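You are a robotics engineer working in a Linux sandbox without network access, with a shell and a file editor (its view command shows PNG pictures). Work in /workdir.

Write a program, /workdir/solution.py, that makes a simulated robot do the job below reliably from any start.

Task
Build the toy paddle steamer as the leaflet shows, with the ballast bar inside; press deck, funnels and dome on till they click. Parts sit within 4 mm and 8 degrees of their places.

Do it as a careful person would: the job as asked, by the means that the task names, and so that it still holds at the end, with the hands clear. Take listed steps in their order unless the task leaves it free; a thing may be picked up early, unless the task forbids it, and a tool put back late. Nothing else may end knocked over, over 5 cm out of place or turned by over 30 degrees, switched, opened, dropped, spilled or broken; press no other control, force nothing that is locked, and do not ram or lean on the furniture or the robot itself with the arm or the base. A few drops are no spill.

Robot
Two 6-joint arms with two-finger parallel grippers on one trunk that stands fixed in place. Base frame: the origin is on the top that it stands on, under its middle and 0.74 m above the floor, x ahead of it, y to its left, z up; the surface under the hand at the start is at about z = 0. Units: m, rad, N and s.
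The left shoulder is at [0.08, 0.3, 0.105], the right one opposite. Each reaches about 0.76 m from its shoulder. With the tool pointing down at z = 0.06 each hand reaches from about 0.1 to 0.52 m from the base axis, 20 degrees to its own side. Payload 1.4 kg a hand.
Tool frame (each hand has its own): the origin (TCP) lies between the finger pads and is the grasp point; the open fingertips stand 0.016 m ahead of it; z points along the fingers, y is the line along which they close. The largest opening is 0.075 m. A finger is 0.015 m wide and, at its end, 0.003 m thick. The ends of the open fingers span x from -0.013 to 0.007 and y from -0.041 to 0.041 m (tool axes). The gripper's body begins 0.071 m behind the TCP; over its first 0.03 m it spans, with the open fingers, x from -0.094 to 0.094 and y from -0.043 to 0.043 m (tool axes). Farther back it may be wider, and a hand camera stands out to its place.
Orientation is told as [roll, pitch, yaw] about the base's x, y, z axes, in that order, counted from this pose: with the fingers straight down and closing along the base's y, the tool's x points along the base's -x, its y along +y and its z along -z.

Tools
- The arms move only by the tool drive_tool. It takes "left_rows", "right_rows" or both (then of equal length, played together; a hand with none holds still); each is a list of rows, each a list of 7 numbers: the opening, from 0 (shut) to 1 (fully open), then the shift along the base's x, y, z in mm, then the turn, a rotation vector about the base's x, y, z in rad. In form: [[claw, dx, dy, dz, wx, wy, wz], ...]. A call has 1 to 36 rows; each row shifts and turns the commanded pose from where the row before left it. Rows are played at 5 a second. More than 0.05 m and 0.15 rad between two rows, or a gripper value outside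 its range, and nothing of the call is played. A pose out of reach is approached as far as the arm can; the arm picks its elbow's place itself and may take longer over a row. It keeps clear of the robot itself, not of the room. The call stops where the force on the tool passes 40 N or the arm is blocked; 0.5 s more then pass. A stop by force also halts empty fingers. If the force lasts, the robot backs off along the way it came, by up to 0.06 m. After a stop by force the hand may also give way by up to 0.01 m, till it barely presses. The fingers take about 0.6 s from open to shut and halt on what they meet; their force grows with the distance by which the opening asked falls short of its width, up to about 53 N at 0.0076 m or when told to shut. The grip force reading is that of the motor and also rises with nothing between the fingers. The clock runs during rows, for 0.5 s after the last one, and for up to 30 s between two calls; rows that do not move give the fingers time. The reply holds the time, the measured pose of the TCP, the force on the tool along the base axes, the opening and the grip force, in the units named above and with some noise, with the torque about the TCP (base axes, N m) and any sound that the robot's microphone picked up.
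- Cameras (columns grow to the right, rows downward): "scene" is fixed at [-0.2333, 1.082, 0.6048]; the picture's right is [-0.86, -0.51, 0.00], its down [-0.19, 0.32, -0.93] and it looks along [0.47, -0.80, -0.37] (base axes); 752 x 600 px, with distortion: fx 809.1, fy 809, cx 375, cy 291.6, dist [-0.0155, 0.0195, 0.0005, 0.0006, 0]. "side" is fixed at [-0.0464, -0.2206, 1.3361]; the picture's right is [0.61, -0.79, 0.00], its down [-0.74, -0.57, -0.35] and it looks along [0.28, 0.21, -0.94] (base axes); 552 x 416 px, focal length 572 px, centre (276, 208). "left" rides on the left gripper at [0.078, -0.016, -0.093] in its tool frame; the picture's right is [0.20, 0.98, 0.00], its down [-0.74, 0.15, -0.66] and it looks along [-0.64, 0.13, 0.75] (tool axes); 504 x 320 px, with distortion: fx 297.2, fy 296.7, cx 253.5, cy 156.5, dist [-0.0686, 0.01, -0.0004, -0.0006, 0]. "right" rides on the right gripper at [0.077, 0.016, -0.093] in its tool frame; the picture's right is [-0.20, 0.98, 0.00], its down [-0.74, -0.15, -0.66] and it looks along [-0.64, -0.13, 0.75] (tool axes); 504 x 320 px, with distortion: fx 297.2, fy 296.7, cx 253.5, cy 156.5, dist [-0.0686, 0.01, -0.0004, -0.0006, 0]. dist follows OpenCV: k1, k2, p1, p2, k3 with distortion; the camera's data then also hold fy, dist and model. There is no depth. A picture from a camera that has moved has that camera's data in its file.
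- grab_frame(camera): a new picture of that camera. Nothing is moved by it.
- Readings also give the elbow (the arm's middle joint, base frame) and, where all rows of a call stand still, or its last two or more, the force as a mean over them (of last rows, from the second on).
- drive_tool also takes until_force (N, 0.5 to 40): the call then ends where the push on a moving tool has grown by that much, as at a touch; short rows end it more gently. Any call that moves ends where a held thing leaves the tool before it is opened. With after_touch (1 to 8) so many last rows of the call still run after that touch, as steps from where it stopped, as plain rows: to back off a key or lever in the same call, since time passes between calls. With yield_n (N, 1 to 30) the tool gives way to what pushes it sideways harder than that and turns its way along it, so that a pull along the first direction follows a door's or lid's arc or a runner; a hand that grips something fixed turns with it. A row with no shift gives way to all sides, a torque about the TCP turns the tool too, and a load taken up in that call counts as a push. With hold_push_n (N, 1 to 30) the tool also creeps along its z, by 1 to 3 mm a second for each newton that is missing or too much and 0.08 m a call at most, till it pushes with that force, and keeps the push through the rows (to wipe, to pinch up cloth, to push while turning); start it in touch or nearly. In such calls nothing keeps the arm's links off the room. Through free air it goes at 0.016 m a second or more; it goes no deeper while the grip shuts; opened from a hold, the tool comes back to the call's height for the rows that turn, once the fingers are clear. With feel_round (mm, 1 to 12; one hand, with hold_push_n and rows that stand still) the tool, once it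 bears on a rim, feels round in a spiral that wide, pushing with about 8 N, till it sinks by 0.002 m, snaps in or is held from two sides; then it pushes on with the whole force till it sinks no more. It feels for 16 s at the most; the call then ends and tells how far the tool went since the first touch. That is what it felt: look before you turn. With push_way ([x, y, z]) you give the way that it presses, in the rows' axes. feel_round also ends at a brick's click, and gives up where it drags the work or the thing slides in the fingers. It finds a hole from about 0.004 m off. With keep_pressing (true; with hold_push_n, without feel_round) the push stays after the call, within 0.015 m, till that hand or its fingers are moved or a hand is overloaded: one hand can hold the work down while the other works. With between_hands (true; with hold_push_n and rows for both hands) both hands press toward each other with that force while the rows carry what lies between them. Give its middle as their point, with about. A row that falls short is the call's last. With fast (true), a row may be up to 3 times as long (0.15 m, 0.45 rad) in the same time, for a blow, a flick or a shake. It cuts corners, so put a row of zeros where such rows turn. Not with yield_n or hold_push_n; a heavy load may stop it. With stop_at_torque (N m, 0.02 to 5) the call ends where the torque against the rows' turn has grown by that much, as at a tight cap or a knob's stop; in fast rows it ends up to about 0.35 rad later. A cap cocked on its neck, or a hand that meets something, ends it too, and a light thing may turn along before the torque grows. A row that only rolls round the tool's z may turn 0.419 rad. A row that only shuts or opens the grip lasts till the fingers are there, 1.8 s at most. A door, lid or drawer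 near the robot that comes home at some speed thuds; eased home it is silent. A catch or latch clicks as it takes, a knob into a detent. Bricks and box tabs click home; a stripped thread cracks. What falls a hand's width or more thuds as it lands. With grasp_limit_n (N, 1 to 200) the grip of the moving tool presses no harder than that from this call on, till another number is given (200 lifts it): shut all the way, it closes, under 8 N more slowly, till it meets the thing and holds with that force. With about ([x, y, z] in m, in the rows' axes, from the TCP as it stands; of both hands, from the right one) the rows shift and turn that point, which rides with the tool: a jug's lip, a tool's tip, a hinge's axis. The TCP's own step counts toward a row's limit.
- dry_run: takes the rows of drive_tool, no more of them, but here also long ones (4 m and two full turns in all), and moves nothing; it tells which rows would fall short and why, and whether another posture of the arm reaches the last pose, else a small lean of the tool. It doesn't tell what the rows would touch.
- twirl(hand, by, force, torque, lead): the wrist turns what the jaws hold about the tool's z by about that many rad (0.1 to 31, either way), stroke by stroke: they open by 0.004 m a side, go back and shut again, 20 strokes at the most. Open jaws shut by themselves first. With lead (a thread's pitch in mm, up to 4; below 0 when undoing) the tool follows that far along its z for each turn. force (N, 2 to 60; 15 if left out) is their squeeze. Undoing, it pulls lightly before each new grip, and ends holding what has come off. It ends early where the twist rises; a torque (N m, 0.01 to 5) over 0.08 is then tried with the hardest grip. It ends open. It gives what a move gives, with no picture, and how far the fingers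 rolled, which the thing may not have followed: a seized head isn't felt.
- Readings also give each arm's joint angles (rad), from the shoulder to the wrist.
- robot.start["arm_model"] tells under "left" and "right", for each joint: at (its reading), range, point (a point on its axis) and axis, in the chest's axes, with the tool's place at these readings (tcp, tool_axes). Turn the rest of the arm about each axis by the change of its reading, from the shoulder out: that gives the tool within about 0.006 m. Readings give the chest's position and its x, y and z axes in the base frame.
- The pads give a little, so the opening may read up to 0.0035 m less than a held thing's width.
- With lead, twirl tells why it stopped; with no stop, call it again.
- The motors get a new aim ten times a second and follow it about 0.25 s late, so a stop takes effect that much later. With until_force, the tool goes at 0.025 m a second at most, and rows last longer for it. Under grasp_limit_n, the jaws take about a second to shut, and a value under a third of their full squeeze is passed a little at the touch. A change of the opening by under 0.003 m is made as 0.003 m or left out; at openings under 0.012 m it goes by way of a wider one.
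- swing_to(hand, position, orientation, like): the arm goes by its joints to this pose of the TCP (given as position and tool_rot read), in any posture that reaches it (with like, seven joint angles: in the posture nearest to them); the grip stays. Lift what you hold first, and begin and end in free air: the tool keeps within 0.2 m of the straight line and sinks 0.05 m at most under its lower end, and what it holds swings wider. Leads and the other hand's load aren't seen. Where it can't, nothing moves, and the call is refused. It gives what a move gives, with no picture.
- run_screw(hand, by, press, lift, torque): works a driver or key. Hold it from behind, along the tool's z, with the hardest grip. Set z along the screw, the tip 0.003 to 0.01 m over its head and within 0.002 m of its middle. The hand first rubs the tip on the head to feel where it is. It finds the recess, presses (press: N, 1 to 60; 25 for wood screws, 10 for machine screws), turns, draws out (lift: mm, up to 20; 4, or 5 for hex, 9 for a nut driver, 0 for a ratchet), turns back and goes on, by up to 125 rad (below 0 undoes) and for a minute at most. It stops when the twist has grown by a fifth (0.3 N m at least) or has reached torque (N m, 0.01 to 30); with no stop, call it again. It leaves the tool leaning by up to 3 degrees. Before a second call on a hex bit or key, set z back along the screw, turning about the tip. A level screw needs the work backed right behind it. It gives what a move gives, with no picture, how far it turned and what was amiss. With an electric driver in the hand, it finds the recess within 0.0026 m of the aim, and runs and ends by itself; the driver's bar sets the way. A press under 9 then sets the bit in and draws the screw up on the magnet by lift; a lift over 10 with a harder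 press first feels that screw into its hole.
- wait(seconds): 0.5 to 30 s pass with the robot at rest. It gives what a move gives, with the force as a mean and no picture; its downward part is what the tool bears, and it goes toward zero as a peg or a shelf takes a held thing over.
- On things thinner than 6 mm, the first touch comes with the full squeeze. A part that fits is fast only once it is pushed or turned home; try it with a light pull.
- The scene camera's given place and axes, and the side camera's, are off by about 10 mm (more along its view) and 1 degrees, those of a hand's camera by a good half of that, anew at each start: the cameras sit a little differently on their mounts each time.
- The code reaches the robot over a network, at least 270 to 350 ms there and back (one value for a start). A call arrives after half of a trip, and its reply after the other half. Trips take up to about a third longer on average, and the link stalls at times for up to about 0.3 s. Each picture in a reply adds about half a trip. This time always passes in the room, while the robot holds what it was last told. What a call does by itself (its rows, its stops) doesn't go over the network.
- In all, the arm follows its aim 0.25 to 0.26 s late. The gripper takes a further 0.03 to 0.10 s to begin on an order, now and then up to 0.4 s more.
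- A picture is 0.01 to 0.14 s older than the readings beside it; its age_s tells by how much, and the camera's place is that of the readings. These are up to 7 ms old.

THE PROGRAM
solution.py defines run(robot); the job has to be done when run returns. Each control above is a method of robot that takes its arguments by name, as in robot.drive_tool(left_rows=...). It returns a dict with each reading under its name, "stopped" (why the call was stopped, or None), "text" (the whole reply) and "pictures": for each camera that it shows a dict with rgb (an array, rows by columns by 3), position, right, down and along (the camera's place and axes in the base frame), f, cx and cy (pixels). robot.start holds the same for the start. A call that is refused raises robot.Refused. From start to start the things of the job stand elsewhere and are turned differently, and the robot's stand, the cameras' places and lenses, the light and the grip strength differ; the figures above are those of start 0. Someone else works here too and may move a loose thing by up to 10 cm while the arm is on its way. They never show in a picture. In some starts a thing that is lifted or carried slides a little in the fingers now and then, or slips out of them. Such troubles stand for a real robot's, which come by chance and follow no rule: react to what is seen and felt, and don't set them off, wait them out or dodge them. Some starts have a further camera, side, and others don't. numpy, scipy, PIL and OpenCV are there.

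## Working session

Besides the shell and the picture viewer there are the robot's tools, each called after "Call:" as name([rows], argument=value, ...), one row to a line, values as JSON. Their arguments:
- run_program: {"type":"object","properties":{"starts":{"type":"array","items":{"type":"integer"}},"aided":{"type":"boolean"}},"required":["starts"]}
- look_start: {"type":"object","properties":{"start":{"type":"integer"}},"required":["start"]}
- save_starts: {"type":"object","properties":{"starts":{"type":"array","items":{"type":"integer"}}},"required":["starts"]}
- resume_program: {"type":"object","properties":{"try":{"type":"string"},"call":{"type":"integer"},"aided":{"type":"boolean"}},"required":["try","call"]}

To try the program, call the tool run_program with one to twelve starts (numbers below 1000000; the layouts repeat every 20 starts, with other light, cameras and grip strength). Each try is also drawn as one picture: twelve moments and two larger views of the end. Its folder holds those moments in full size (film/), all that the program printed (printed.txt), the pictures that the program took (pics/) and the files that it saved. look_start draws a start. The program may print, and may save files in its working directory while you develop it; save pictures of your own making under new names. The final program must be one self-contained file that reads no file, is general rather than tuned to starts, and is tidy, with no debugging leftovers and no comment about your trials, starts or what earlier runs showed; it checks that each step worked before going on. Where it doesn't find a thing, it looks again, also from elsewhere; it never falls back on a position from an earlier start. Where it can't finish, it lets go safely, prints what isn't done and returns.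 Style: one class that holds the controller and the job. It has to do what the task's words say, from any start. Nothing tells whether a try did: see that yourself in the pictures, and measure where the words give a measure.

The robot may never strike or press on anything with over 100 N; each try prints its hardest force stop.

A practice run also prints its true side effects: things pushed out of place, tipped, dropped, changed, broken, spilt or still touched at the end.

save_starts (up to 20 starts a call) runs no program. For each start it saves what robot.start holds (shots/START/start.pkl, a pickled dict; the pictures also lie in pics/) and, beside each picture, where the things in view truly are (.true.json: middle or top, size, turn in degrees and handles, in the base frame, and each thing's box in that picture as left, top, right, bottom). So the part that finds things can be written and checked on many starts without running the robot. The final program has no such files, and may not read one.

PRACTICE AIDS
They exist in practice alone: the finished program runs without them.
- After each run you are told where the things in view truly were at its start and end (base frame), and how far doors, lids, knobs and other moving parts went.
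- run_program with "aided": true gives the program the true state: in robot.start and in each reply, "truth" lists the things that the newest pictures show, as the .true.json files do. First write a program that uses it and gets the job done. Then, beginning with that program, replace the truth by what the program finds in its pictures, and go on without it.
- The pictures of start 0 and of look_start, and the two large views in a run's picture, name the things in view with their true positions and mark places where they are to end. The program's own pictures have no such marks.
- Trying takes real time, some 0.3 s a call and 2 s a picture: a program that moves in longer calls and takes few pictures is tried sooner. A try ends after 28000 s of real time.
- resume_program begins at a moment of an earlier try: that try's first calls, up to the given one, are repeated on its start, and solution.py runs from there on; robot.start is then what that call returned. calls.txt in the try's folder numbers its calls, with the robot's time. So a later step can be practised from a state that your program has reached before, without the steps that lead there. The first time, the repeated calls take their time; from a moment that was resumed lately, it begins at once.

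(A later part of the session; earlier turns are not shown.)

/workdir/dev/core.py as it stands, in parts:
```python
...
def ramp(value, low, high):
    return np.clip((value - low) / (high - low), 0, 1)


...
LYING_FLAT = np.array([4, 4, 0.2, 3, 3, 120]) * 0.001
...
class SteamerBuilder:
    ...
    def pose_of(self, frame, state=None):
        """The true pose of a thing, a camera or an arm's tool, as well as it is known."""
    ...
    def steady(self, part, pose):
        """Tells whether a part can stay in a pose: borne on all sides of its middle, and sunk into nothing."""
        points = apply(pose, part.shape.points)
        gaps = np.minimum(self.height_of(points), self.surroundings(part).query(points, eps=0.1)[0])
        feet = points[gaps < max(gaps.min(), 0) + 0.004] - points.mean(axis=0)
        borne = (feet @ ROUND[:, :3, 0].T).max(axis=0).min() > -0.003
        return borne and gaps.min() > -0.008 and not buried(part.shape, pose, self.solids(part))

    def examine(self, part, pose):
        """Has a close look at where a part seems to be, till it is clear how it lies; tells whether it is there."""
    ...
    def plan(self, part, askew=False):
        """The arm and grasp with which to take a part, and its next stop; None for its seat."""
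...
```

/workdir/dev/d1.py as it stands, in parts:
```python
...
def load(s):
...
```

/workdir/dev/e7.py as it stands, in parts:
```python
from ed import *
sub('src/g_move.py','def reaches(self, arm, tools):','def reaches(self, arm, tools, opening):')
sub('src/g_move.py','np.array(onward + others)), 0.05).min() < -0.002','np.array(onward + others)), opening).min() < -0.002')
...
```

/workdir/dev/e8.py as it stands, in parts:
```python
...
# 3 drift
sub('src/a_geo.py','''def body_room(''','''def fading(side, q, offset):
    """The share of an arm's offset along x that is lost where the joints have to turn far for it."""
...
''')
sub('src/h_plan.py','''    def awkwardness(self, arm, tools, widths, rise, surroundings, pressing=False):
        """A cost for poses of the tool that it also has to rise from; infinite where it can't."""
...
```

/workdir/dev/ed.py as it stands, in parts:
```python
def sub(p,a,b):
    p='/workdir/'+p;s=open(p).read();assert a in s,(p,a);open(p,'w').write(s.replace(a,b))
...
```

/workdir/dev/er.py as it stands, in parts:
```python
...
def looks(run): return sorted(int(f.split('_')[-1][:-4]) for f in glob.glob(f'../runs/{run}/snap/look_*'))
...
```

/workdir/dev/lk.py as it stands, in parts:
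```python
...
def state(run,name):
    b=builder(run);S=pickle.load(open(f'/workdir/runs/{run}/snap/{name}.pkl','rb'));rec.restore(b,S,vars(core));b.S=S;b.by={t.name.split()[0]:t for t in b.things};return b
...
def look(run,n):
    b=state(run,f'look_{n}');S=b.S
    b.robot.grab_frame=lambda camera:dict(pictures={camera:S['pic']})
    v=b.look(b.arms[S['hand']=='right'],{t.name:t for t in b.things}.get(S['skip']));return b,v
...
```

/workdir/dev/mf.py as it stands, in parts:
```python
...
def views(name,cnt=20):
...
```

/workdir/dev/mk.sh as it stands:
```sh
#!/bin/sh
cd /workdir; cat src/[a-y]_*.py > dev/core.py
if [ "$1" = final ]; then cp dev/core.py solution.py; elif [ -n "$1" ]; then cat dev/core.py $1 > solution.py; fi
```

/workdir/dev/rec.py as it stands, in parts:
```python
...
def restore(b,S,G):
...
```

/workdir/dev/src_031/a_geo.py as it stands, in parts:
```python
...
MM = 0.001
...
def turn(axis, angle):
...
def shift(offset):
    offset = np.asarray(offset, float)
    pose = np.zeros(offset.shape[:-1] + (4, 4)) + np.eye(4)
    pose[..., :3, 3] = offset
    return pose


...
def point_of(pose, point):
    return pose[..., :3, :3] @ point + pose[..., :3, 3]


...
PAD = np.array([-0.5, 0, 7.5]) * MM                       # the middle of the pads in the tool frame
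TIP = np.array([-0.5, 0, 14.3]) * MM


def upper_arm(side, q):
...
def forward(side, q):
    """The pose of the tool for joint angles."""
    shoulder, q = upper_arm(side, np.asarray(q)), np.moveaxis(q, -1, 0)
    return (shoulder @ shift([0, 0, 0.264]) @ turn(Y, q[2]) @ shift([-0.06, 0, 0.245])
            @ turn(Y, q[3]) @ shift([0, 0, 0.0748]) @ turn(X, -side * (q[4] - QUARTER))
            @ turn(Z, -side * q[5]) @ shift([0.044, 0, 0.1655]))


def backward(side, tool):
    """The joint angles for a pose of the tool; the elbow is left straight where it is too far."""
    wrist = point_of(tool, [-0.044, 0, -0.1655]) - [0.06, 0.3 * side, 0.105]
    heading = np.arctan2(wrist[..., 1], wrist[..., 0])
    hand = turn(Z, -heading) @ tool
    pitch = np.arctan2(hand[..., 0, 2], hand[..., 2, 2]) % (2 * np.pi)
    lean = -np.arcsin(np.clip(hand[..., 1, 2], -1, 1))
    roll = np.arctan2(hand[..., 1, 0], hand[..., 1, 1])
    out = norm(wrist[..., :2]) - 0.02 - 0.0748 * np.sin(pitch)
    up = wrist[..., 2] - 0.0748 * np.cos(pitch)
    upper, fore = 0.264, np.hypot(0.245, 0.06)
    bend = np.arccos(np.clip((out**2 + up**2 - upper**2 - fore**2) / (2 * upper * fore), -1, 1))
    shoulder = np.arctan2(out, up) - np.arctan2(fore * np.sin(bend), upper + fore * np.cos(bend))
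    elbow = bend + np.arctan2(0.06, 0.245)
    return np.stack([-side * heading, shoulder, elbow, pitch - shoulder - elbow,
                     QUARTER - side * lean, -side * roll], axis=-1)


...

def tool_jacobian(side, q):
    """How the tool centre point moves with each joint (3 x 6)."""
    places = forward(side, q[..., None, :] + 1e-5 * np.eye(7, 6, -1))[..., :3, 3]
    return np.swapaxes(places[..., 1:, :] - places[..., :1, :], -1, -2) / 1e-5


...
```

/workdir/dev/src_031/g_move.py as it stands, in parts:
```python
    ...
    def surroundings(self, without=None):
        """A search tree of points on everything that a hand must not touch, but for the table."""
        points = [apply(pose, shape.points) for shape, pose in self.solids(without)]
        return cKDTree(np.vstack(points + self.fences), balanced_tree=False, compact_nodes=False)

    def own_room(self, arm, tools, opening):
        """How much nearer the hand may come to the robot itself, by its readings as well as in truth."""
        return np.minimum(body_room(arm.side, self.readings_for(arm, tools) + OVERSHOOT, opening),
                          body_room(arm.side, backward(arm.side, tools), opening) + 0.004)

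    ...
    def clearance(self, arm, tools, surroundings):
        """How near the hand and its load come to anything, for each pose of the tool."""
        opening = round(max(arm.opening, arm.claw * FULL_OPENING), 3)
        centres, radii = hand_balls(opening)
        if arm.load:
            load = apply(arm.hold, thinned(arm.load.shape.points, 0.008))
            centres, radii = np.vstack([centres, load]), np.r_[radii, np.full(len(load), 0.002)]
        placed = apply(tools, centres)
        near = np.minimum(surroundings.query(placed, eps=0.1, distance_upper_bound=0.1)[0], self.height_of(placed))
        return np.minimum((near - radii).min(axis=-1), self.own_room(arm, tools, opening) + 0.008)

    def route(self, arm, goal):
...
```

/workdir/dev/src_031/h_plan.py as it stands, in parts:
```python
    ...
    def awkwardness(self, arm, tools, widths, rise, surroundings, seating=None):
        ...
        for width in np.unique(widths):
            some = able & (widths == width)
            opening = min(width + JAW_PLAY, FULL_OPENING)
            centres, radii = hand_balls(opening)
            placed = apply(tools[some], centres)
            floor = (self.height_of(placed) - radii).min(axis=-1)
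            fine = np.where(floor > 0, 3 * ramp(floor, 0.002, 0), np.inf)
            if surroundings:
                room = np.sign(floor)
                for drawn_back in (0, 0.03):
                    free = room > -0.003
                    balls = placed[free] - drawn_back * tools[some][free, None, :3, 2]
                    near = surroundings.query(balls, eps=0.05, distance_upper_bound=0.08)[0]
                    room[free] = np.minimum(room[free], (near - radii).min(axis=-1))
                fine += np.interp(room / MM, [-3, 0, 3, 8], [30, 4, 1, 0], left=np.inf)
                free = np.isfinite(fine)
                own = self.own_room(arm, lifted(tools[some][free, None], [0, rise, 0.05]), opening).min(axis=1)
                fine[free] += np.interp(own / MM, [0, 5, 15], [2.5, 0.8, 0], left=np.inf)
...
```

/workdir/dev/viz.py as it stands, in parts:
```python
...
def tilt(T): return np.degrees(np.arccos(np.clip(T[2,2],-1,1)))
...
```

View /workdir/v/b.png

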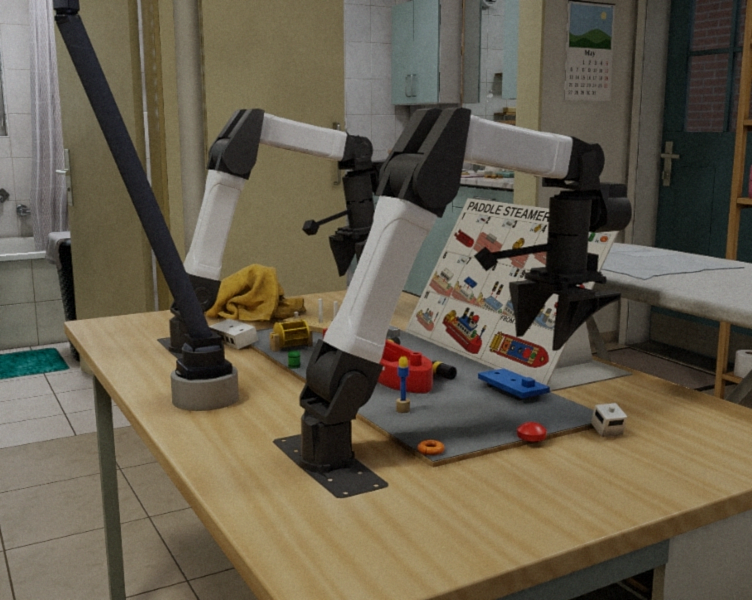

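```bash
cd /workdir/dev; export OMP_NUM_THREADS=1; python - <<'E'
from ed import *
sub('src/a_geo.py','''def tool_jacobian(side, q):''','''def motor_room(side, tools, surroundings):
    """How near the motor that stands out from the wrist comes to anything."""
    wrist = tools @ shift(WRIST) @ turn(Z, side * backward(side, tools)[..., 5])
    return surroundings.query(point_of(wrist, [-0.06, 0, 0]), distance_upper_bound=0.1)[0] - 0.04


def tool_jacobian(side, q):''')
sub('src/a_geo.py','''TIP = np.array([-0.5, 0, 14.3]) * MM
''','''TIP = np.array([-0.5, 0, 14.3]) * MM
WRIST = np.array([-44, 0, -165.5]) * MM
''')
sub('src/a_geo.py','shift([0.044, 0, 0.1655])','shift(-WRIST)')
sub('src/a_geo.py','point_of(tool, [-0.044, 0, -0.1655])','point_of(tool, WRIST)')
sub('src/h_plan.py','''                room = np.sign(floor)
''','''                room = np.minimum(np.sign(floor), motor_room(arm.side, tools[some], surroundings))
''')
sub('src/g_move.py','''        return np.minimum((near - radii).min(axis=-1), self.own_room(arm, tools, opening) + 0.008)
''','''        return np.min([(near - radii).min(axis=-1), motor_room(arm.side, tools, surroundings),
                       self.own_room(arm, tools, opening) + 0.008], axis=0)
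''')
E
sh mk.sh; python pl.py 031_start171 030_start152 031_start160 031_start164 031_start167 029_start131 030_start159 2>&1 | cut -c1-150; sed -n '/def viewpoint/,/def inspect_never/p' ../src/f_find.py | sed -n '/def examine/,$p'; sed -n '/def recognise/,/def find_parts/p' ../src/f_find.py
```

```text
  total 10
  total 11
60 front funnel left cost 7.90 w22 tilt 18 True -> left cost 8.61 w22 tilt 30 True own 167 asked 1 2.3s
  total 12
64 barrel right cost 1.53 w20 tilt 2 False -> right cost 0.54 w20 tilt 19 False own 10 asked 1 1.4s
  total 12
  total 12
31 rear funnel right cost 3.97 w22 tilt 18 False -> right cost 7.10 w22 tilt 18 True own 168 asked 1 2.7s
  total 12
  total 11
    def examine(self, part, pose):
        """Has a close look at where a part seems to be, till it is clear how it lies; tells whether it is there."""
        def rank(result):
            usual = ((result.pose @ part.twins)[:, 2, :3] @ part.rests[:part.usual, 2, :3].T).max() > 0.7
            likely = 0.1 * (result.deviations is LYING_FLAT) + 0.2 * usual + 0.3 * self.steady(part, result.pose)
            return result.evidence * (0.7 + likely)

        self.put(part, None, pose, LYING_ANYHOW)
        centre, views = self.centre_of(part), []
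        turned_over = shift(part.shape.centres[0]) @ UPSIDE_DOWN @ shift(-part.shape.centres[0])
        self.view_from_side(part, self.arms, views, skip=part)
        while len(views) < 4:
            self.view_from_side(part, [views[0].arm], views, skip=part)
            results = self.recognise(part, views, part.rests, lambda places: norm((places - centre)[:, :2]) < 0.03)
            results.append(self.weigh(part, pose, LYING_ANYHOW, views))
            best = max(results, key=rank)
            results.append(self.weigh(part, best.pose @ turned_over, best.deviations, views))
            best = max(results, key=rank)
            rivals = [rank(result) for result in results if gap(part, result.pose, best.pose) > 0.015]
            if best.share < IN_SIGHT or rank(best) > max(rivals, default=0) + 12:
                break
        self.put(part, None, best.pose, best.deviations)
        if best.share > IN_SIGHT + 0.12 * is_steel(part) and self.track(views[-1], part):
            return True
        part.local = None
        return False

    def view_boat(self, views):
        """Adds a view of the boat from a new side to the views; searches for the boat if it is not there."""
        self.view_from_side(self.hull, self.free_arms(), views)
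        if not (self.hull.seen or self.find_boat(views) or self.find_boat(views + self.survey())):
            raise RuntimeError("the boat is nowhere to be seen")

    def whereabouts(self, part):
        """Yields poses where a part may be: where it was, then what a search of the table or the boat turns up."""
        if part.local is not None:
            yield self.pose_of(part)
        for guess in self.recognise(part, self.survey(), part.rests, self.within_reach)[:4]:
            yield guess.pose
        views = []
        for _ in range(3):
            self.view_boat(views)
        for guess in self.recognise(part, views, part.rests, self.over_boat, on_boat=True)[:2]:
            yield guess.pose

    def locate(self, part):
        if not any(self.examine(part, pose) for pose in self.whereabouts(part)):
            raise RuntimeError(f"the {part.name} is nowhere to be seen")

    def find_boat(self, views):
        """Looks for the hull, with all that is on it, anywhere on the board; tells whether it is there."""
        aboard = [part for part in self.parts if self.aboard(part)]
        placed = [(self.hull, np.eye(4))] + [(part, self.relative(self.hull, part)) for part in aboard]
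        boat = item("boat", solid(*[(piece.paint, apply(pose, piece.corners) / MM)
                                    for thing, pose in placed for piece in thing.shape.pieces]))
        boat.members = [thing.name for thing, _ in placed]
        found = self.recognise(boat, views, boat.rests, self.within_reach)
        found += [self.weigh(boat, guess.pose, SHOVED, views) for guess in found[:4]]
        found.sort(key=lambda guess: -guess.evidence)
        if not found or found[0].share < STILL_THERE:
            return False
        pose = found[0].pose
        pose = shift([*pose[:2, 3], BOARD_TOP]) @ turn(Z, np.arctan2(pose[1, 0], pose[0, 0]))
        self.put(self.hull, None, pose, SHOVED)
        return True

    def find_parts(self, views):
        """Notes where the views show the loose parts, the brightly painted ones first.

        A part whose place is known is only moved on clearly better evidence.
        """
        for part in sorted(self.parts, key=lambda part: part.shape.pieces[0].paint):
            if part.parent is not None:
                continue
            for guess in self.recognise(part, views, part.rests[:part.usual], self.within_reach)[:1]:
                if part.local is not None:
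                    old = self.weigh(part, self.pose_of(part), LYING_FLAT, views)
                    if guess.share < IN_SIGHT + 0.1 or guess.evidence < old.evidence + 10:
                        continue
                self.put(part, None, guess.pose, guess.deviations)

    def first_views(self, lookouts):
        """Pictures from high up, taken while nothing is known about the table."""
        views = []
        for arm in self.arms:
            self.follow(arm, [LOOKOUTS[2]])
            arm.grey = colour_cast(self.robot.grab_frame(camera=arm.hand)["pictures"][arm.hand])
            for q in lookouts:
                self.follow(arm, [q])
                views.append(self.look(arm))
                views[-1].error = FIRST_VIEW_ERROR
            self.follow(arm, [PARKED])
        return views

    def get_bearings(self):
        """Finds the hull, which both arms take their bearings from, and then all other things."""
        for arm in self.arms:
            self.track(self.new_view(arm, self.robot.start["pictures"][arm.hand]), arm.fingers)
        for arm in self.arms:
            arm.claw = 0.002 / FULL_OPENING
            self.follow(arm, [PARKED])
        if not any(self.find_boat(self.first_views(LOOKOUTS[some])) for some in ([2, 1], [0, 3, 4])):
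            raise RuntimeError("the hull is nowhere to be seen")
        for arm in self.arms:
            self.travel(arm, LOOKOUTS[2])
            views = [self.look(arm)]
            for _ in range(2):
                self.view_from_side(self.hull, [arm], views)
        views = self.survey()
        self.find_furniture(views)
        self.find_parts(views)

    def recognise(self, thing, views, rests, allowed, on_boat=False):
        """The poses at which the views may show a thing, the likeliest first."""
        tried = []
        for view, level in product(views, LEDGES if on_boat else [BOARD_TOP]):
            free = free_pixels(view, [view.fingers] if on_boat else self.scene(view, thing))
            tried += [(*guess, view) for guess in guesses(view, thing, rests, level, free, allowed)]
        tried.sort(key=lambda guess: -guess[0])
        taken, results = [], []
        for score, pose, view in tried:
            most, weakest = (8, 0.7) if any(result.share > 0.68 for result in results) else (30, 0.5)
            if len(taken) >= most or score < max(0.2, weakest * tried[0][0]):
                break
            if on_boat and buried(thing.shape, pose, self.solids(thing)):
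                continue
            if all(gap(thing, pose, other) > 0.5 * thing.shape.radius for other in taken):
                taken.append(pose)
                in_turn = [view] + [other for other in views if other is not view]
                way = (pose, LYING_ANYHOW) if on_boat else self.way_to_lie(thing, pose, view.camera[:3, 3])
                results.append(self.weigh(thing, *way, in_turn))
        return sorted(results, key=lambda result: -result.evidence)

    def mosaic(self, views, points, measure):
        """The mean of a map of the views at points in space; zero where none shows them."""
        total, count = np.zeros((2, *points.shape[:-1]))
        for view in views:
            cells = cells_of(view, project(view, apply(inverse(view.camera), points)))
            shown = free_pixels(view, self.scene(view)).take(cells)
            total, count = total + shown * measure(view).take(cells), count + shown
        return total / np.maximum(count, 1)

    def find_furniture(self, views):
        """Finds the grey work board, and the leaflet that leans back from its far edge."""
        cell = 0.004
        floor = np.moveaxis(np.mgrid[0.1:0.7:cell, -0.7:0.7:cell, BOARD_TOP:1][..., 0], 0, -1)
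        grey = self.mosaic(views, floor, lambda view: (view.paints[WOOD] < 0.4) - 0.5)
        votes = cv2.blur(grey, tuple((2 * BOARD_HALF[::-1] / cell).astype(int)),
                         borderType=cv2.BORDER_CONSTANT)
        board = shift(floor.reshape(-1, 3)[votes.argmax()] * [1, 1, 0])
        self.put(self.board, None, board, np.array([5, 5, 0.1, 0.3, 0.3, 15]) * 0.001)

        leaning = shift([BOARD_HALF[0] + 0.003, 0, 0]) @ turn(Y, 0.47)
        sheet = np.moveaxis(np.mgrid[0:1, -0.6:0.6:cell, 0.03:0.15:cell][:, 0], 0, -1)
        printed = self.mosaic(views, apply(board @ leaning, sheet), lambda view: cv2.dilate(
            np.float32(view.edges.max(axis=0) > 0.8), np.ones((15, 15))) - 0.55)
        votes = np.convolve(printed.mean(axis=1), np.ones(int(0.42 / cell)), "same")
        self.leaflet = shift([0, sheet[votes.argmax(), 0, 1], 0]) @ leaning
        self.fixtures.append((solid((WHITE, box((0, 4), 215, (0, 305)))), self.leaflet))

    def within_reach(self, places):
        """Tells of places on the table whether they are in front of the robot and the leaflet."""
        free = (np.abs(places[:, 0] - 0.36) < 0.28) & (np.abs(places[:, 1]) < 0.6)
        if self.board.local is not None:
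            foot = (self.pose_of(self.board) @ self.leaflet)[:3, 3]
            free &= (places[:, 0] < foot[0]) | (np.abs(places[:, 1] - foot[1]) > 0.21)
        return free

    def over_boat(self, places):
        return (np.abs(apply(inverse(self.pose_of(self.hull)), places)[:, :2]) < [0.15, 0.055]).all(axis=1)

    def fence_off(self):
        """Keeps the hands off the ends of the table beyond the kit, where other things lie."""
        points = np.vstack([apply(self.pose_of(thing), thing.shape.corners) for thing in self.known()])
        bank = np.vstack([box((0, 650), (65, 200), (0,)), box((0, 650), (125, 200), (80,))])
        banks = solid(*[(BLACK, (bank + [0, (side * points[:, 1]).max() / MM, 0]) * [1, side, 1])
                        for side in (1, -1)])
        self.fences.append(thinned(banks.points, 0.008))

    # -----------------------------------------------------------------------------------------
    # Looking
    # -----------------------------------------------------------------------------------------

    def centre_of(self, thing):
        return point_of(self.pose_of(thing), thing.shape.centre)

    def aboard(self, thing):
        return thing is self.hull or (thing.local is not None and thing.parent is thing.carrier is not None)

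    def free_arms(self):
        return [arm for arm in self.arms if not arm.load]

    def look(self, arm, skip=None):
        """Takes a picture with a hand's camera and matches the load, the boat and what lies near."""
        picture = self.robot.grab_frame(camera=arm.hand)["pictures"][arm.hand]
        arm.q = backward(arm.side, read_camera(picture) @ inverse(arm.camera.local))
        view, tool = self.new_view(arm, picture), self.pose_of(arm)
        for thing in self.things:
            thing.seen = None
        if arm.load:
            self.put(arm.load, arm, tool @ arm.hold, IN_HAND, tool)
            arm.load.seen = self.track(view, arm.load, SLID, tool)
            if arm.load.seen is False and arm.opening < 0.01:
                arm.load.seen = self.track(view, arm.load, SWUNG)
            hold = self.relative(arm, arm.load)
            if arm.load.seen and (arm.load.fit.surprise > 8 or gap(arm.load, arm.hold, hold) > 0.003):
                arm.hold = hold
        for thing in self.known():
            near = norm(self.centre_of(thing) - tool[:3, 3]) < 0.13 + thing.shape.radius
            loose = thing.parent is None and thing is not self.board
            if thing is not skip and (self.aboard(thing) or loose and near):
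                thing.seen = self.track(view, thing, NUDGED if loose else None)
        return view

    def survey(self):
        """Looks over the whole table with the cameras of the free hands."""
        views = []
        for arm in self.free_arms():
            for q in LOOKOUTS:
                self.travel(arm, q, 0.002)
                views.append(self.look(arm))
            self.travel(arm, PARKED)
        return views

    def viewpoint(self, thing, arms, earlier):
        """The arm and posture for a clear view of a thing, from another side than earlier views."""
        target, radius = self.centre_of(thing), thing.shape.radius
        surroundings = self.surroundings()
        outward, lean, roll = np.mgrid[-0.4:1:0.2, -0.3:0.4:0.3, -1.9:2:0.38].reshape(3, -1)
        options = []
        for arm in arms:
            heading = np.arctan2(target[1] - 0.3 * arm.side, target[0] - 0.06)
            aim = point_of(arm.camera.local, (0.16 + radius) * unit(np.array([0, -0.15, 1])))
            tools = (shift(target) @ turn(Z, heading) @ turn(Y, -outward) @ turn(X, lean)
                     @ turn(Z, roll) @ FINGERS_DOWN @ shift(-aim))
            q = self.readings_for(arm, tools)
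            sight = unit(point_of(tools, arm.camera.local[:3, 3]) - target)
            line = target + sight[:, None] * (radius + np.linspace(0.012, 0.15, 15))[:, None]
            cost = (3 * np.abs(np.arcsin(sight[:, 2]) - 0.9) + 0.15 * norm(q - arm.q)
                    + 100 * np.maximum(0.05 - joint_room(q), 0)
                    + ramp(self.at_work.tries, 2, 6) * self.dice.random(len(q))
                    + 20 * ramp(self.clearance(arm, tools, surroundings), 0.025, 0.005)
                    + 2 * ramp(surroundings.query(line, eps=0.1)[0].min(axis=1), 0.012, 0.002))
            for view in earlier:
                cost += 4 * ramp(sight @ unit(view.camera[:3, 3] - target), 0.6, 1)
            options += [(cost[some], arm, tools[some]) for some in np.argsort(cost)[np.arange(12)**2]]
        for _, arm, tool in sorted(options, key=lambda option: option[0]):
            if self.reaches(arm, lifted(tool, [0, 0.04]), FULL_OPENING):
                return arm, self.posture_for(arm, tool)
        raise RuntimeError(f"no camera can get a view of the {thing.name}")

    def view_from_side(self, thing, arms, views, skip=None):
        """Adds a close view of a thing, from a new side, to the views."""
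        arm, q = self.viewpoint(thing, arms, views)
        self.travel(arm, q, FULL_OPENING)
        views.append(self.look(arm, skip))

    def steady(self, part, pose):
        """Tells whether a part can stay in a pose: borne on all sides of its middle, and sunk into nothing."""
        points = apply(pose, part.shape.points)
        gaps = np.minimum(self.height_of(points), self.surroundings(part).query(points, eps=0.1)[0])
        feet = points[gaps < max(gaps.min(), 0) + 0.004] - points.mean(axis=0)
        borne = (feet @ ROUND[:, :3, 0].T).max(axis=0).min() > -0.003
        return borne and gaps.min() > -0.008 and not buried(part.shape, pose, self.solids(part))

    def examine(self, part, pose):
        """Has a close look at where a part seems to be, till it is clear how it lies; tells whether it is there."""
        def rank(result):
            usual = ((result.pose @ part.twins)[:, 2, :3] @ part.rests[:part.usual, 2, :3].T).max() > 0.7
            likely = 0.1 * (result.deviations is LYING_FLAT) + 0.2 * usual + 0.3 * self.steady(part, result.pose)
            return result.evidence * (0.7 + likely)

        self.put(part, None, pose, LYING_ANYHOW)
        centre, views = self.centre_of(part), []
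        turned_over = shift(part.shape.centres[0]) @ UPSIDE_DOWN @ shift(-part.shape.centres[0])
        self.view_from_side(part, self.arms, views, skip=part)
        while len(views) < 4:
            self.view_from_side(part, [views[0].arm], views, skip=part)
            results = self.recognise(part, views, part.rests, lambda places: norm((places - centre)[:, :2]) < 0.03)
            results.append(self.weigh(part, pose, LYING_ANYHOW, views))
            best = max(results, key=rank)
            results.append(self.weigh(part, best.pose @ turned_over, best.deviations, views))
            best = max(results, key=rank)
            rivals = [rank(result) for result in results if gap(part, result.pose, best.pose) > 0.015]
            if best.share < IN_SIGHT or rank(best) > max(rivals, default=0) + 12:
                break
        self.put(part, None, best.pose, best.deviations)
        if best.share > IN_SIGHT + 0.12 * is_steel(part) and self.track(views[-1], part):
            return True
        part.local = None
        return False

    def view_boat(self, views):
        """Adds a view of the boat from a new side to the views; searches for the boat if it is not there."""
        self.view_from_side(self.hull, self.free_arms(), views)
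        if not (self.hull.seen or self.find_boat(views) or self.find_boat(views + self.survey())):
            raise RuntimeError("the boat is nowhere to be seen")

    def whereabouts(self, part):
        """Yields poses where a part may be: where it was, then what a search of the table or the boat turns up."""
        if part.local is not None:
            yield self.pose_of(part)
        for guess in self.recognise(part, self.survey(), part.rests, self.within_reach)[:4]:
            yield guess.pose
        views = []
        for _ in range(3):
            self.view_boat(views)
        for guess in self.recognise(part, views, part.rests, self.over_boat, on_boat=True)[:2]:
            yield guess.pose

    def locate(self, part):
        if not any(self.examine(part, pose) for pose in self.whereabouts(part)):
            raise RuntimeError(f"the {part.name} is nowhere to be seen")

    def find_boat(self, views):
        """Looks for the hull, with all that is on it, anywhere on the board; tells whether it is there."""
        aboard = [part for part in self.parts if self.aboard(part)]
        placed = [(self.hull, np.eye(4))] + [(part, self.relative(self.hull, part)) for part in aboard]
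        boat = item("boat", solid(*[(piece.paint, apply(pose, piece.corners) / MM)
                                    for thing, pose in placed for piece in thing.shape.pieces]))
        boat.members = [thing.name for thing, _ in placed]
        found = self.recognise(boat, views, boat.rests, self.within_reach)
        found += [self.weigh(boat, guess.pose, SHOVED, views) for guess in found[:4]]
        found.sort(key=lambda guess: -guess.evidence)
        if not found or found[0].share < STILL_THERE:
            return False
        pose = found[0].pose
        pose = shift([*pose[:2, 3], BOARD_TOP]) @ turn(Z, np.arctan2(pose[1, 0], pose[0, 0]))
        self.put(self.hull, None, pose, SHOVED)
        return True

    def find_parts(self, views):
```

```bash
cd /workdir/dev; export OMP_NUM_THREADS=1; python - <<'E'
from lk import *
for run,n,name in [('031_start171',423,'rear'),('030_start152',157,'deck')]:
    b=state(run,'plan_%d'%n);p=b.by[name];b.make_room_for=lambda arm:0;b.robot.dry_run=lambda **k:dict(text='')
    r=b.plan(p);T=b.pose_of(p)@r.tool
    print(run,r.arm.hand,'%.2f'%r.cost,r.stop is None,'motor %.0f'%(1000*motor_room(r.arm.side,T,b.surroundings(p))),'tilt %.0f'%(180-tilt(T)))
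E
S=.6 python lk.py 031_start161 450 453 1071 1074 2>&1 | cut -c1-100; grep -n "recognise roof #\(431\|453\|1074\)" ../runs/031_start161/log.txt | cut -c1-150; sed -n '/locate roof #446/,/examine/p;/locate roof #1067/,/examine/p' ../runs/031_start161/log.txt | grep look | cut -c1-60
```

```text
031_start171 right 6.98 False motor 31 tilt 0
030_start152 left 0.20 True motor 40 tilt 5
450 hull:0.61/6/261 wheel:0.82/0/13 deck:0.65/1/40 barrel:0.73/0/61 cabin:0.75/0/137
453 hull:0.73/1/109 barrel:0.56/1/29 mast:0.77/6/78
1071 wheelh:0.93/1/22
1074 wheelh:0.85/0/111
352:   recognise roof #431 0.77:150t@320,-27 0.70:55t@318,-25 0.64:31t@323,-25 0.36:-26t@335,-16
363:   recognise roof #453 0.78:134t@322,-26 0.66:43t@326,-26 0.48:-7t@330,-15 0.27:-28t@346,-23
803:   recognise roof #1074 0.69:100t@373,-144 0.54:32t@366,-177 0.39:-21t@371,-175 0.33:-22t@350,-170
   look right roof #450 hull:0.61/6/261 wheel:0.82/0/13 deck
   look right roof #453 hull:0.73/1/109 barrel:0.56/1/29 mas
   look right roof #1071 wheelh:0.93/1/22
   look right roof #1074 wheelh:0.85/0/111
```

View /workdir/v/a.png

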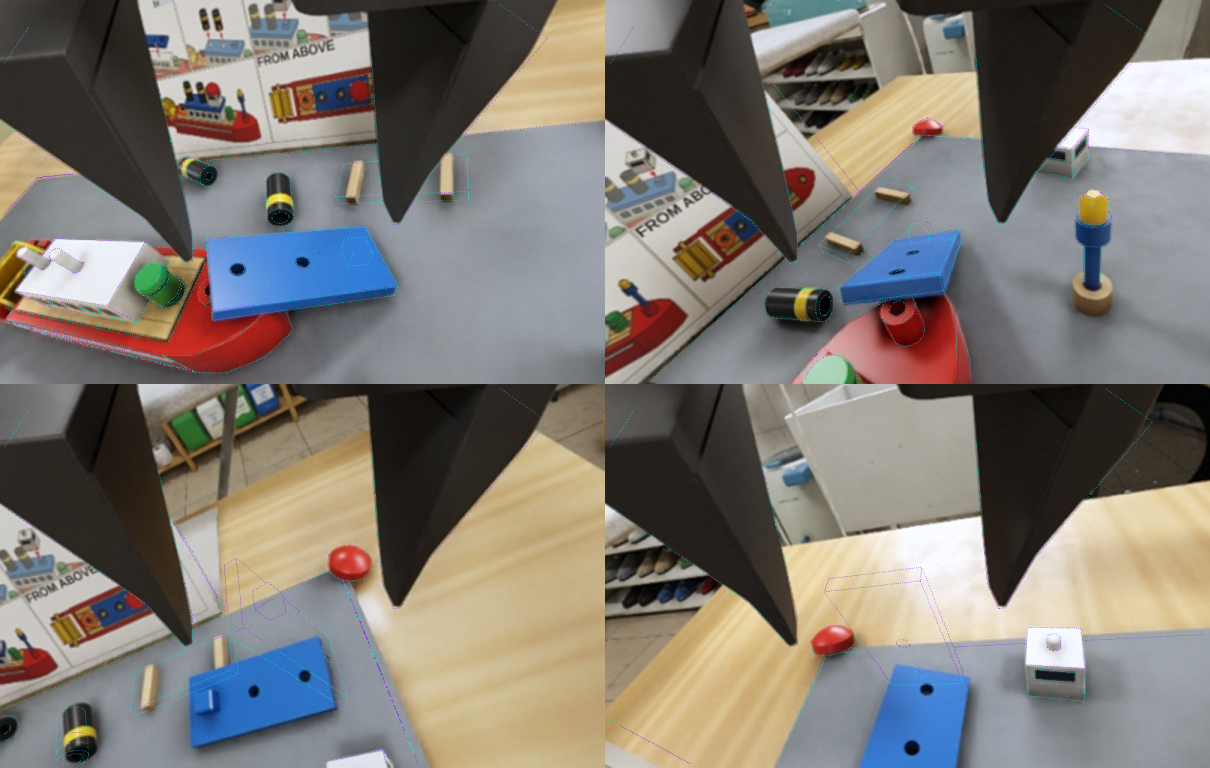

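```bash
cd /workdir/dev; export OMP_NUM_THREADS=1; cat exm.py; sed -n '/def weigh/,/def way_to_lie\|def recognise\|def find_boat/p' ../src/f_find.py | head -40; sed -n '/^def merit/,/^def /p' ../src/d_vision.py
```

```text
"""replay all recorded examines"""
import os;os.environ['NORGB']='1'
from lk import *
import re
class Out(Exception):pass
for f in sorted(glob.glob('/workdir/runs/%s*/log.txt'%sys.argv[1])):
    run=f.split('/')[3];looks=[]
    for l in open(f):
        m=re.match(r' *look (left|right) ([a-z ]+) #(\d+)',l)
        if m:looks.append(int(m[3]))
        if 'EXC' in l:looks=[]
        m=re.match(r' *examine ([a-z ]+) #(\d+)\S* (\w+)(.*)',l)
        if not m:continue
        b=state(run,f'look_{looks[0]}');part={t.name:t for t in b.things}[m[1]];todo=list(looks);looks=[]
        def vfs(thing,arms,views,skip=None):
            if not todo:raise Out
            S=pickle.load(open(f'/workdir/runs/{run}/snap/look_{todo.pop(0)}.pkl','rb'));rec.restore(b,S,vars(core))
            b.robot.grab_frame=lambda camera:dict(pictures={camera:S['pic']});views.append(b.look(b.arms[S['hand']=='right'],skip))
        b.view_from_side=vfs
        try:r=b.examine(part,b.pose_of(part))
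        except Out:r='more'
        old=re.search(r'\[(.*?)\] y\S+ t(\d+)',m[4])
        same=str(r)==m[3] and (r is False or norm(np.array(old[1].split(),float)-b.centre_of(part)*1000)<2 and (abs(tilt(b.pose_of(part))-int(old[2]))<4 or abs(180-tilt(b.pose_of(part))-int(old[2]))<4 and len(part.twins) in(4,48)))
        st=r is True and b.steady(part,b.pose_of(part))
        if not same or r is True and not st:print(run,m[1],m[2],'now',r,*([(b.centre_of(part)*1000).round(),round(tilt(b.pose_of(part))),'steady',st] if r is True else []),'| was',m[3],re.sub(' +',' ',m[4].split('est-')[0]),flush=True)
    def weigh(self, thing, pose, deviations, views):
        """Follows a guess through several views and adds up what speaks for it."""
        covariance = leeway(thing, pose, deviations)
        length = found = holes = 0
        for view in views:
            expected = inverse(view.camera) @ pose
            doubt = covariance + leeway(thing, pose, view.error) + match_error(thing, expected)
            fit = match(view, thing.shape, expected, doubt, self.scene(view, thing))
            if fit:
                length, found = length + fit.length, found + fit.length * merit(fit)
            if found <= 0.8 * IN_SIGHT * length:
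                break
            if fit and merit(fit) > IN_SIGHT:
                shades = hole_shades(view, thing.shape, fit.pose, self.scene(view, thing))
                holes += np.interp(shades, [0.65, 0.95], [12, -20]).sum()
                change = vector_of(inverse(expected) @ fit.pose)
                pose = pose @ motion(covariance @ np.linalg.solve(doubt, change))
                covariance = covariance - learned(covariance, doubt, fit)
        return Record(pose=pose, deviations=deviations, share=found / (length + 4),
                      evidence=found - IN_SIGHT * length + holes)

    def recognise(self, thing, views, rests, allowed, on_boat=False):
def merit(fit):
    """The share of the outline that was found, less a fine for being far from the expected."""
    return fit.share - max(fit.surprise - 12, 0) / 80


def learned(shared, doubt, fit):
```

```bash
cd /workdir/dev; export OMP_NUM_THREADS=1; cat > ex1.py <<'E'
"""ex1.py run part looks..."""
from lk import *
class Out(Exception):pass
run=sys.argv[1];todo=list(map(int,sys.argv[3:]))
b=state(run,f'look_{todo[0]}');part=b.by[sys.argv[2]]
def vfs(thing,arms,views,skip=None):
    if not todo:raise Out
    S=pickle.load(open(f'/workdir/runs/{run}/snap/look_{todo.pop(0)}.pkl','rb'));rec.restore(b,S,vars(core))
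    b.robot.grab_frame=lambda camera:dict(pictures={camera:S['pic']});views.append(b.look(b.arms[S['hand']=='right'],skip))
b.view_from_side=vfs;w=b.weigh
def weigh(t,p,d,v):
    r=w(t,p,d,v)
    if r.share>.5:print('  in t%.0f -> t%.0f'%(tilt(p),tilt(r.pose)),(point_of(r.pose,t.shape.centre)*1000).round(),'knob',(point_of(r.pose,[.036,0,.02])*1000).round(),'%.2f ev %.0f'%(r.share,r.evidence),'steady',b.steady(t,r.pose),'flat',d is LYING_FLAT)
    return r
b.weigh=weigh
try:print(b.examine(part,b.pose_of(part)),round(tilt(b.pose_of(part))))
except Out:print('more')
E
python ex1.py 031_start161 roof 450 453; python ex1.py 031_start161 roof 1071 1074; grep "look right roof #4[23]" ../runs/031_start161/log.txt | cut -c1-30
```

```text
  in t172 -> t149 [323. -21.  34.] knob [305.   9.  44.] 0.66 ev 43 steady True flat False
  in t172 -> t149 [320. -22.  37.] knob [333. -44.  11.] 0.78 ev 134 steady True flat False
  in t32 -> t31 [322. -28.  49.] knob [341. -58.  39.] 0.87 ev 171 steady True flat False
  in t149 -> t149 [319. -22.  39.] knob [332. -44.  12.] 0.95 ev 188 steady True flat False
True 31
  in t172 -> t166 [ 369. -178.   13.] knob [ 367. -214.    4.] 0.54 ev 32 steady True flat False
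  in t0 -> t14 [ 371. -144.   22.] knob [ 371. -108.   33.] 0.69 ev 100 steady True flat False
  in t166 -> t167 [ 373. -140.   12.] knob [ 378. -104.    3.] 0.85 ev 148 steady True flat False
True 167
   look right roof #428 hull:0
   look right roof #431 hull:0
```

```bash
cd /workdir/dev; export OMP_NUM_THREADS=1; python - <<'E'
from ed import *
sub('src/f_find.py','''            usual = ((result.pose @ part.twins)[:, 2, :3] @ part.rests[:part.usual, 2, :3].T).max() > 0.7
''','''            usual = ramp(((result.pose @ part.twins)[:, 2, :3] @ part.rests[:part.usual, 2, :3].T).max(), 0.8, 1)
''')
sub('src/f_find.py','''            best = max(results, key=rank)
            results.append(self.weigh(part, best.pose @ turned_over, best.deviations, views))
            best = max(results, key=rank)
''','''            results.sort(key=rank)
            for _ in range(2):
                results.append(self.weigh(part, results[-1].pose @ turned_over, results[-1].deviations, views))
            best = max(results, key=rank)
''')
E
sh mk.sh; python ex1.py 031_start161 roof 450 453 | tail -3; python ex1.py 031_start161 roof 1071 1074 | tail -3; (timeout 560 python exm.py 031 > /tmp/e1.txt 2>&1 &  timeout 560 python exm.py 029 > /tmp/e2.txt 2>&1; wait); cut -c1-200 /tmp/e1.txt /tmp/e2.txt | sed 's/  */ /g'
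```

```text
  in t149 -> t149 [319. -22.  39.] knob [332. -44.  12.] 0.95 ev 188 steady True flat False
  in t31 -> t31 [322. -28.  49.] knob [341. -58.  39.] 0.86 ev 170 steady True flat False
more
  in t166 -> t167 [ 373. -140.   12.] knob [ 378. -104.    3.] 0.85 ev 148 steady True flat False
  in t13 -> t12 [ 370. -139.   24.] knob [ 371. -103.   33.] 0.86 ev 154 steady True flat False
True 13
031_start161 roof 431 now more | was True [322.4 -27.9 50.3] y-59 t33 truth [318. -20. 40.] y-59 t149 
031_start161 roof 453 now more | was True [321.9 -27.9 48.9] y-58 t31 truth [318. -20. 40.] y-59 t149 
031_start161 roof 1074 now True [ 370. -140. 24.] 13 steady True | was True [ 372.9 -140.1 11.9] y85 t167 truth [ 368. -137. 25.] y85 t12 
029_start124 lifebuoy 431 now True [ 259. -297. 11.] 30 steady True | was True [ 259.2 -296.7 8.5] y2 t22 truth [ 258. -296. 10.] y-160 t17 
029_start127 ballast bar 89 now more | was True [251.3 337.9 17. ] y149 t0 truth [251. 338. 17.] y149 t180 
029_start127 wheelhouse 558 now True [ 197. -180. 21.] 29 steady True | was True [ 196.4 -178.7 22.6] y13 t28 truth [ 195. -179. 23.] y-169 t18 
029_start131 wheelhouse 651 now True [ 465. -450. 19.] 0 steady False | was True [ 465.5 -450.1 19.5] y17 t0 truth [ 461. -452. 19.] y-163 t0 
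```

```bash
cd /workdir/dev; sh mk.sh final; rm -rf src_032; cp -r ../src src_032; python tidy.py; awk 'length>115{print FILENAME": "FNR}' ../src/*.py; tail -5 ../solution.py
```

```text
unused def run
unused def __init__
attrs never read {'members'}
undefined set()
2296 lines; longest 116 ; >115: 1
['SteamerBuilder']
['print(f"Mishap: {trouble}")', 'print(f"Giving up: {trouble}")', 'print("Not on, or not heard to click: " + ", ".join(left) if left else "The steamer is built.")']
../src/f_find.py: 197
        print("Not on, or not heard to click: " + ", ".join(left) if left else "The steamer is built.")


def run(robot):
    SteamerBuilder(robot).build()
```

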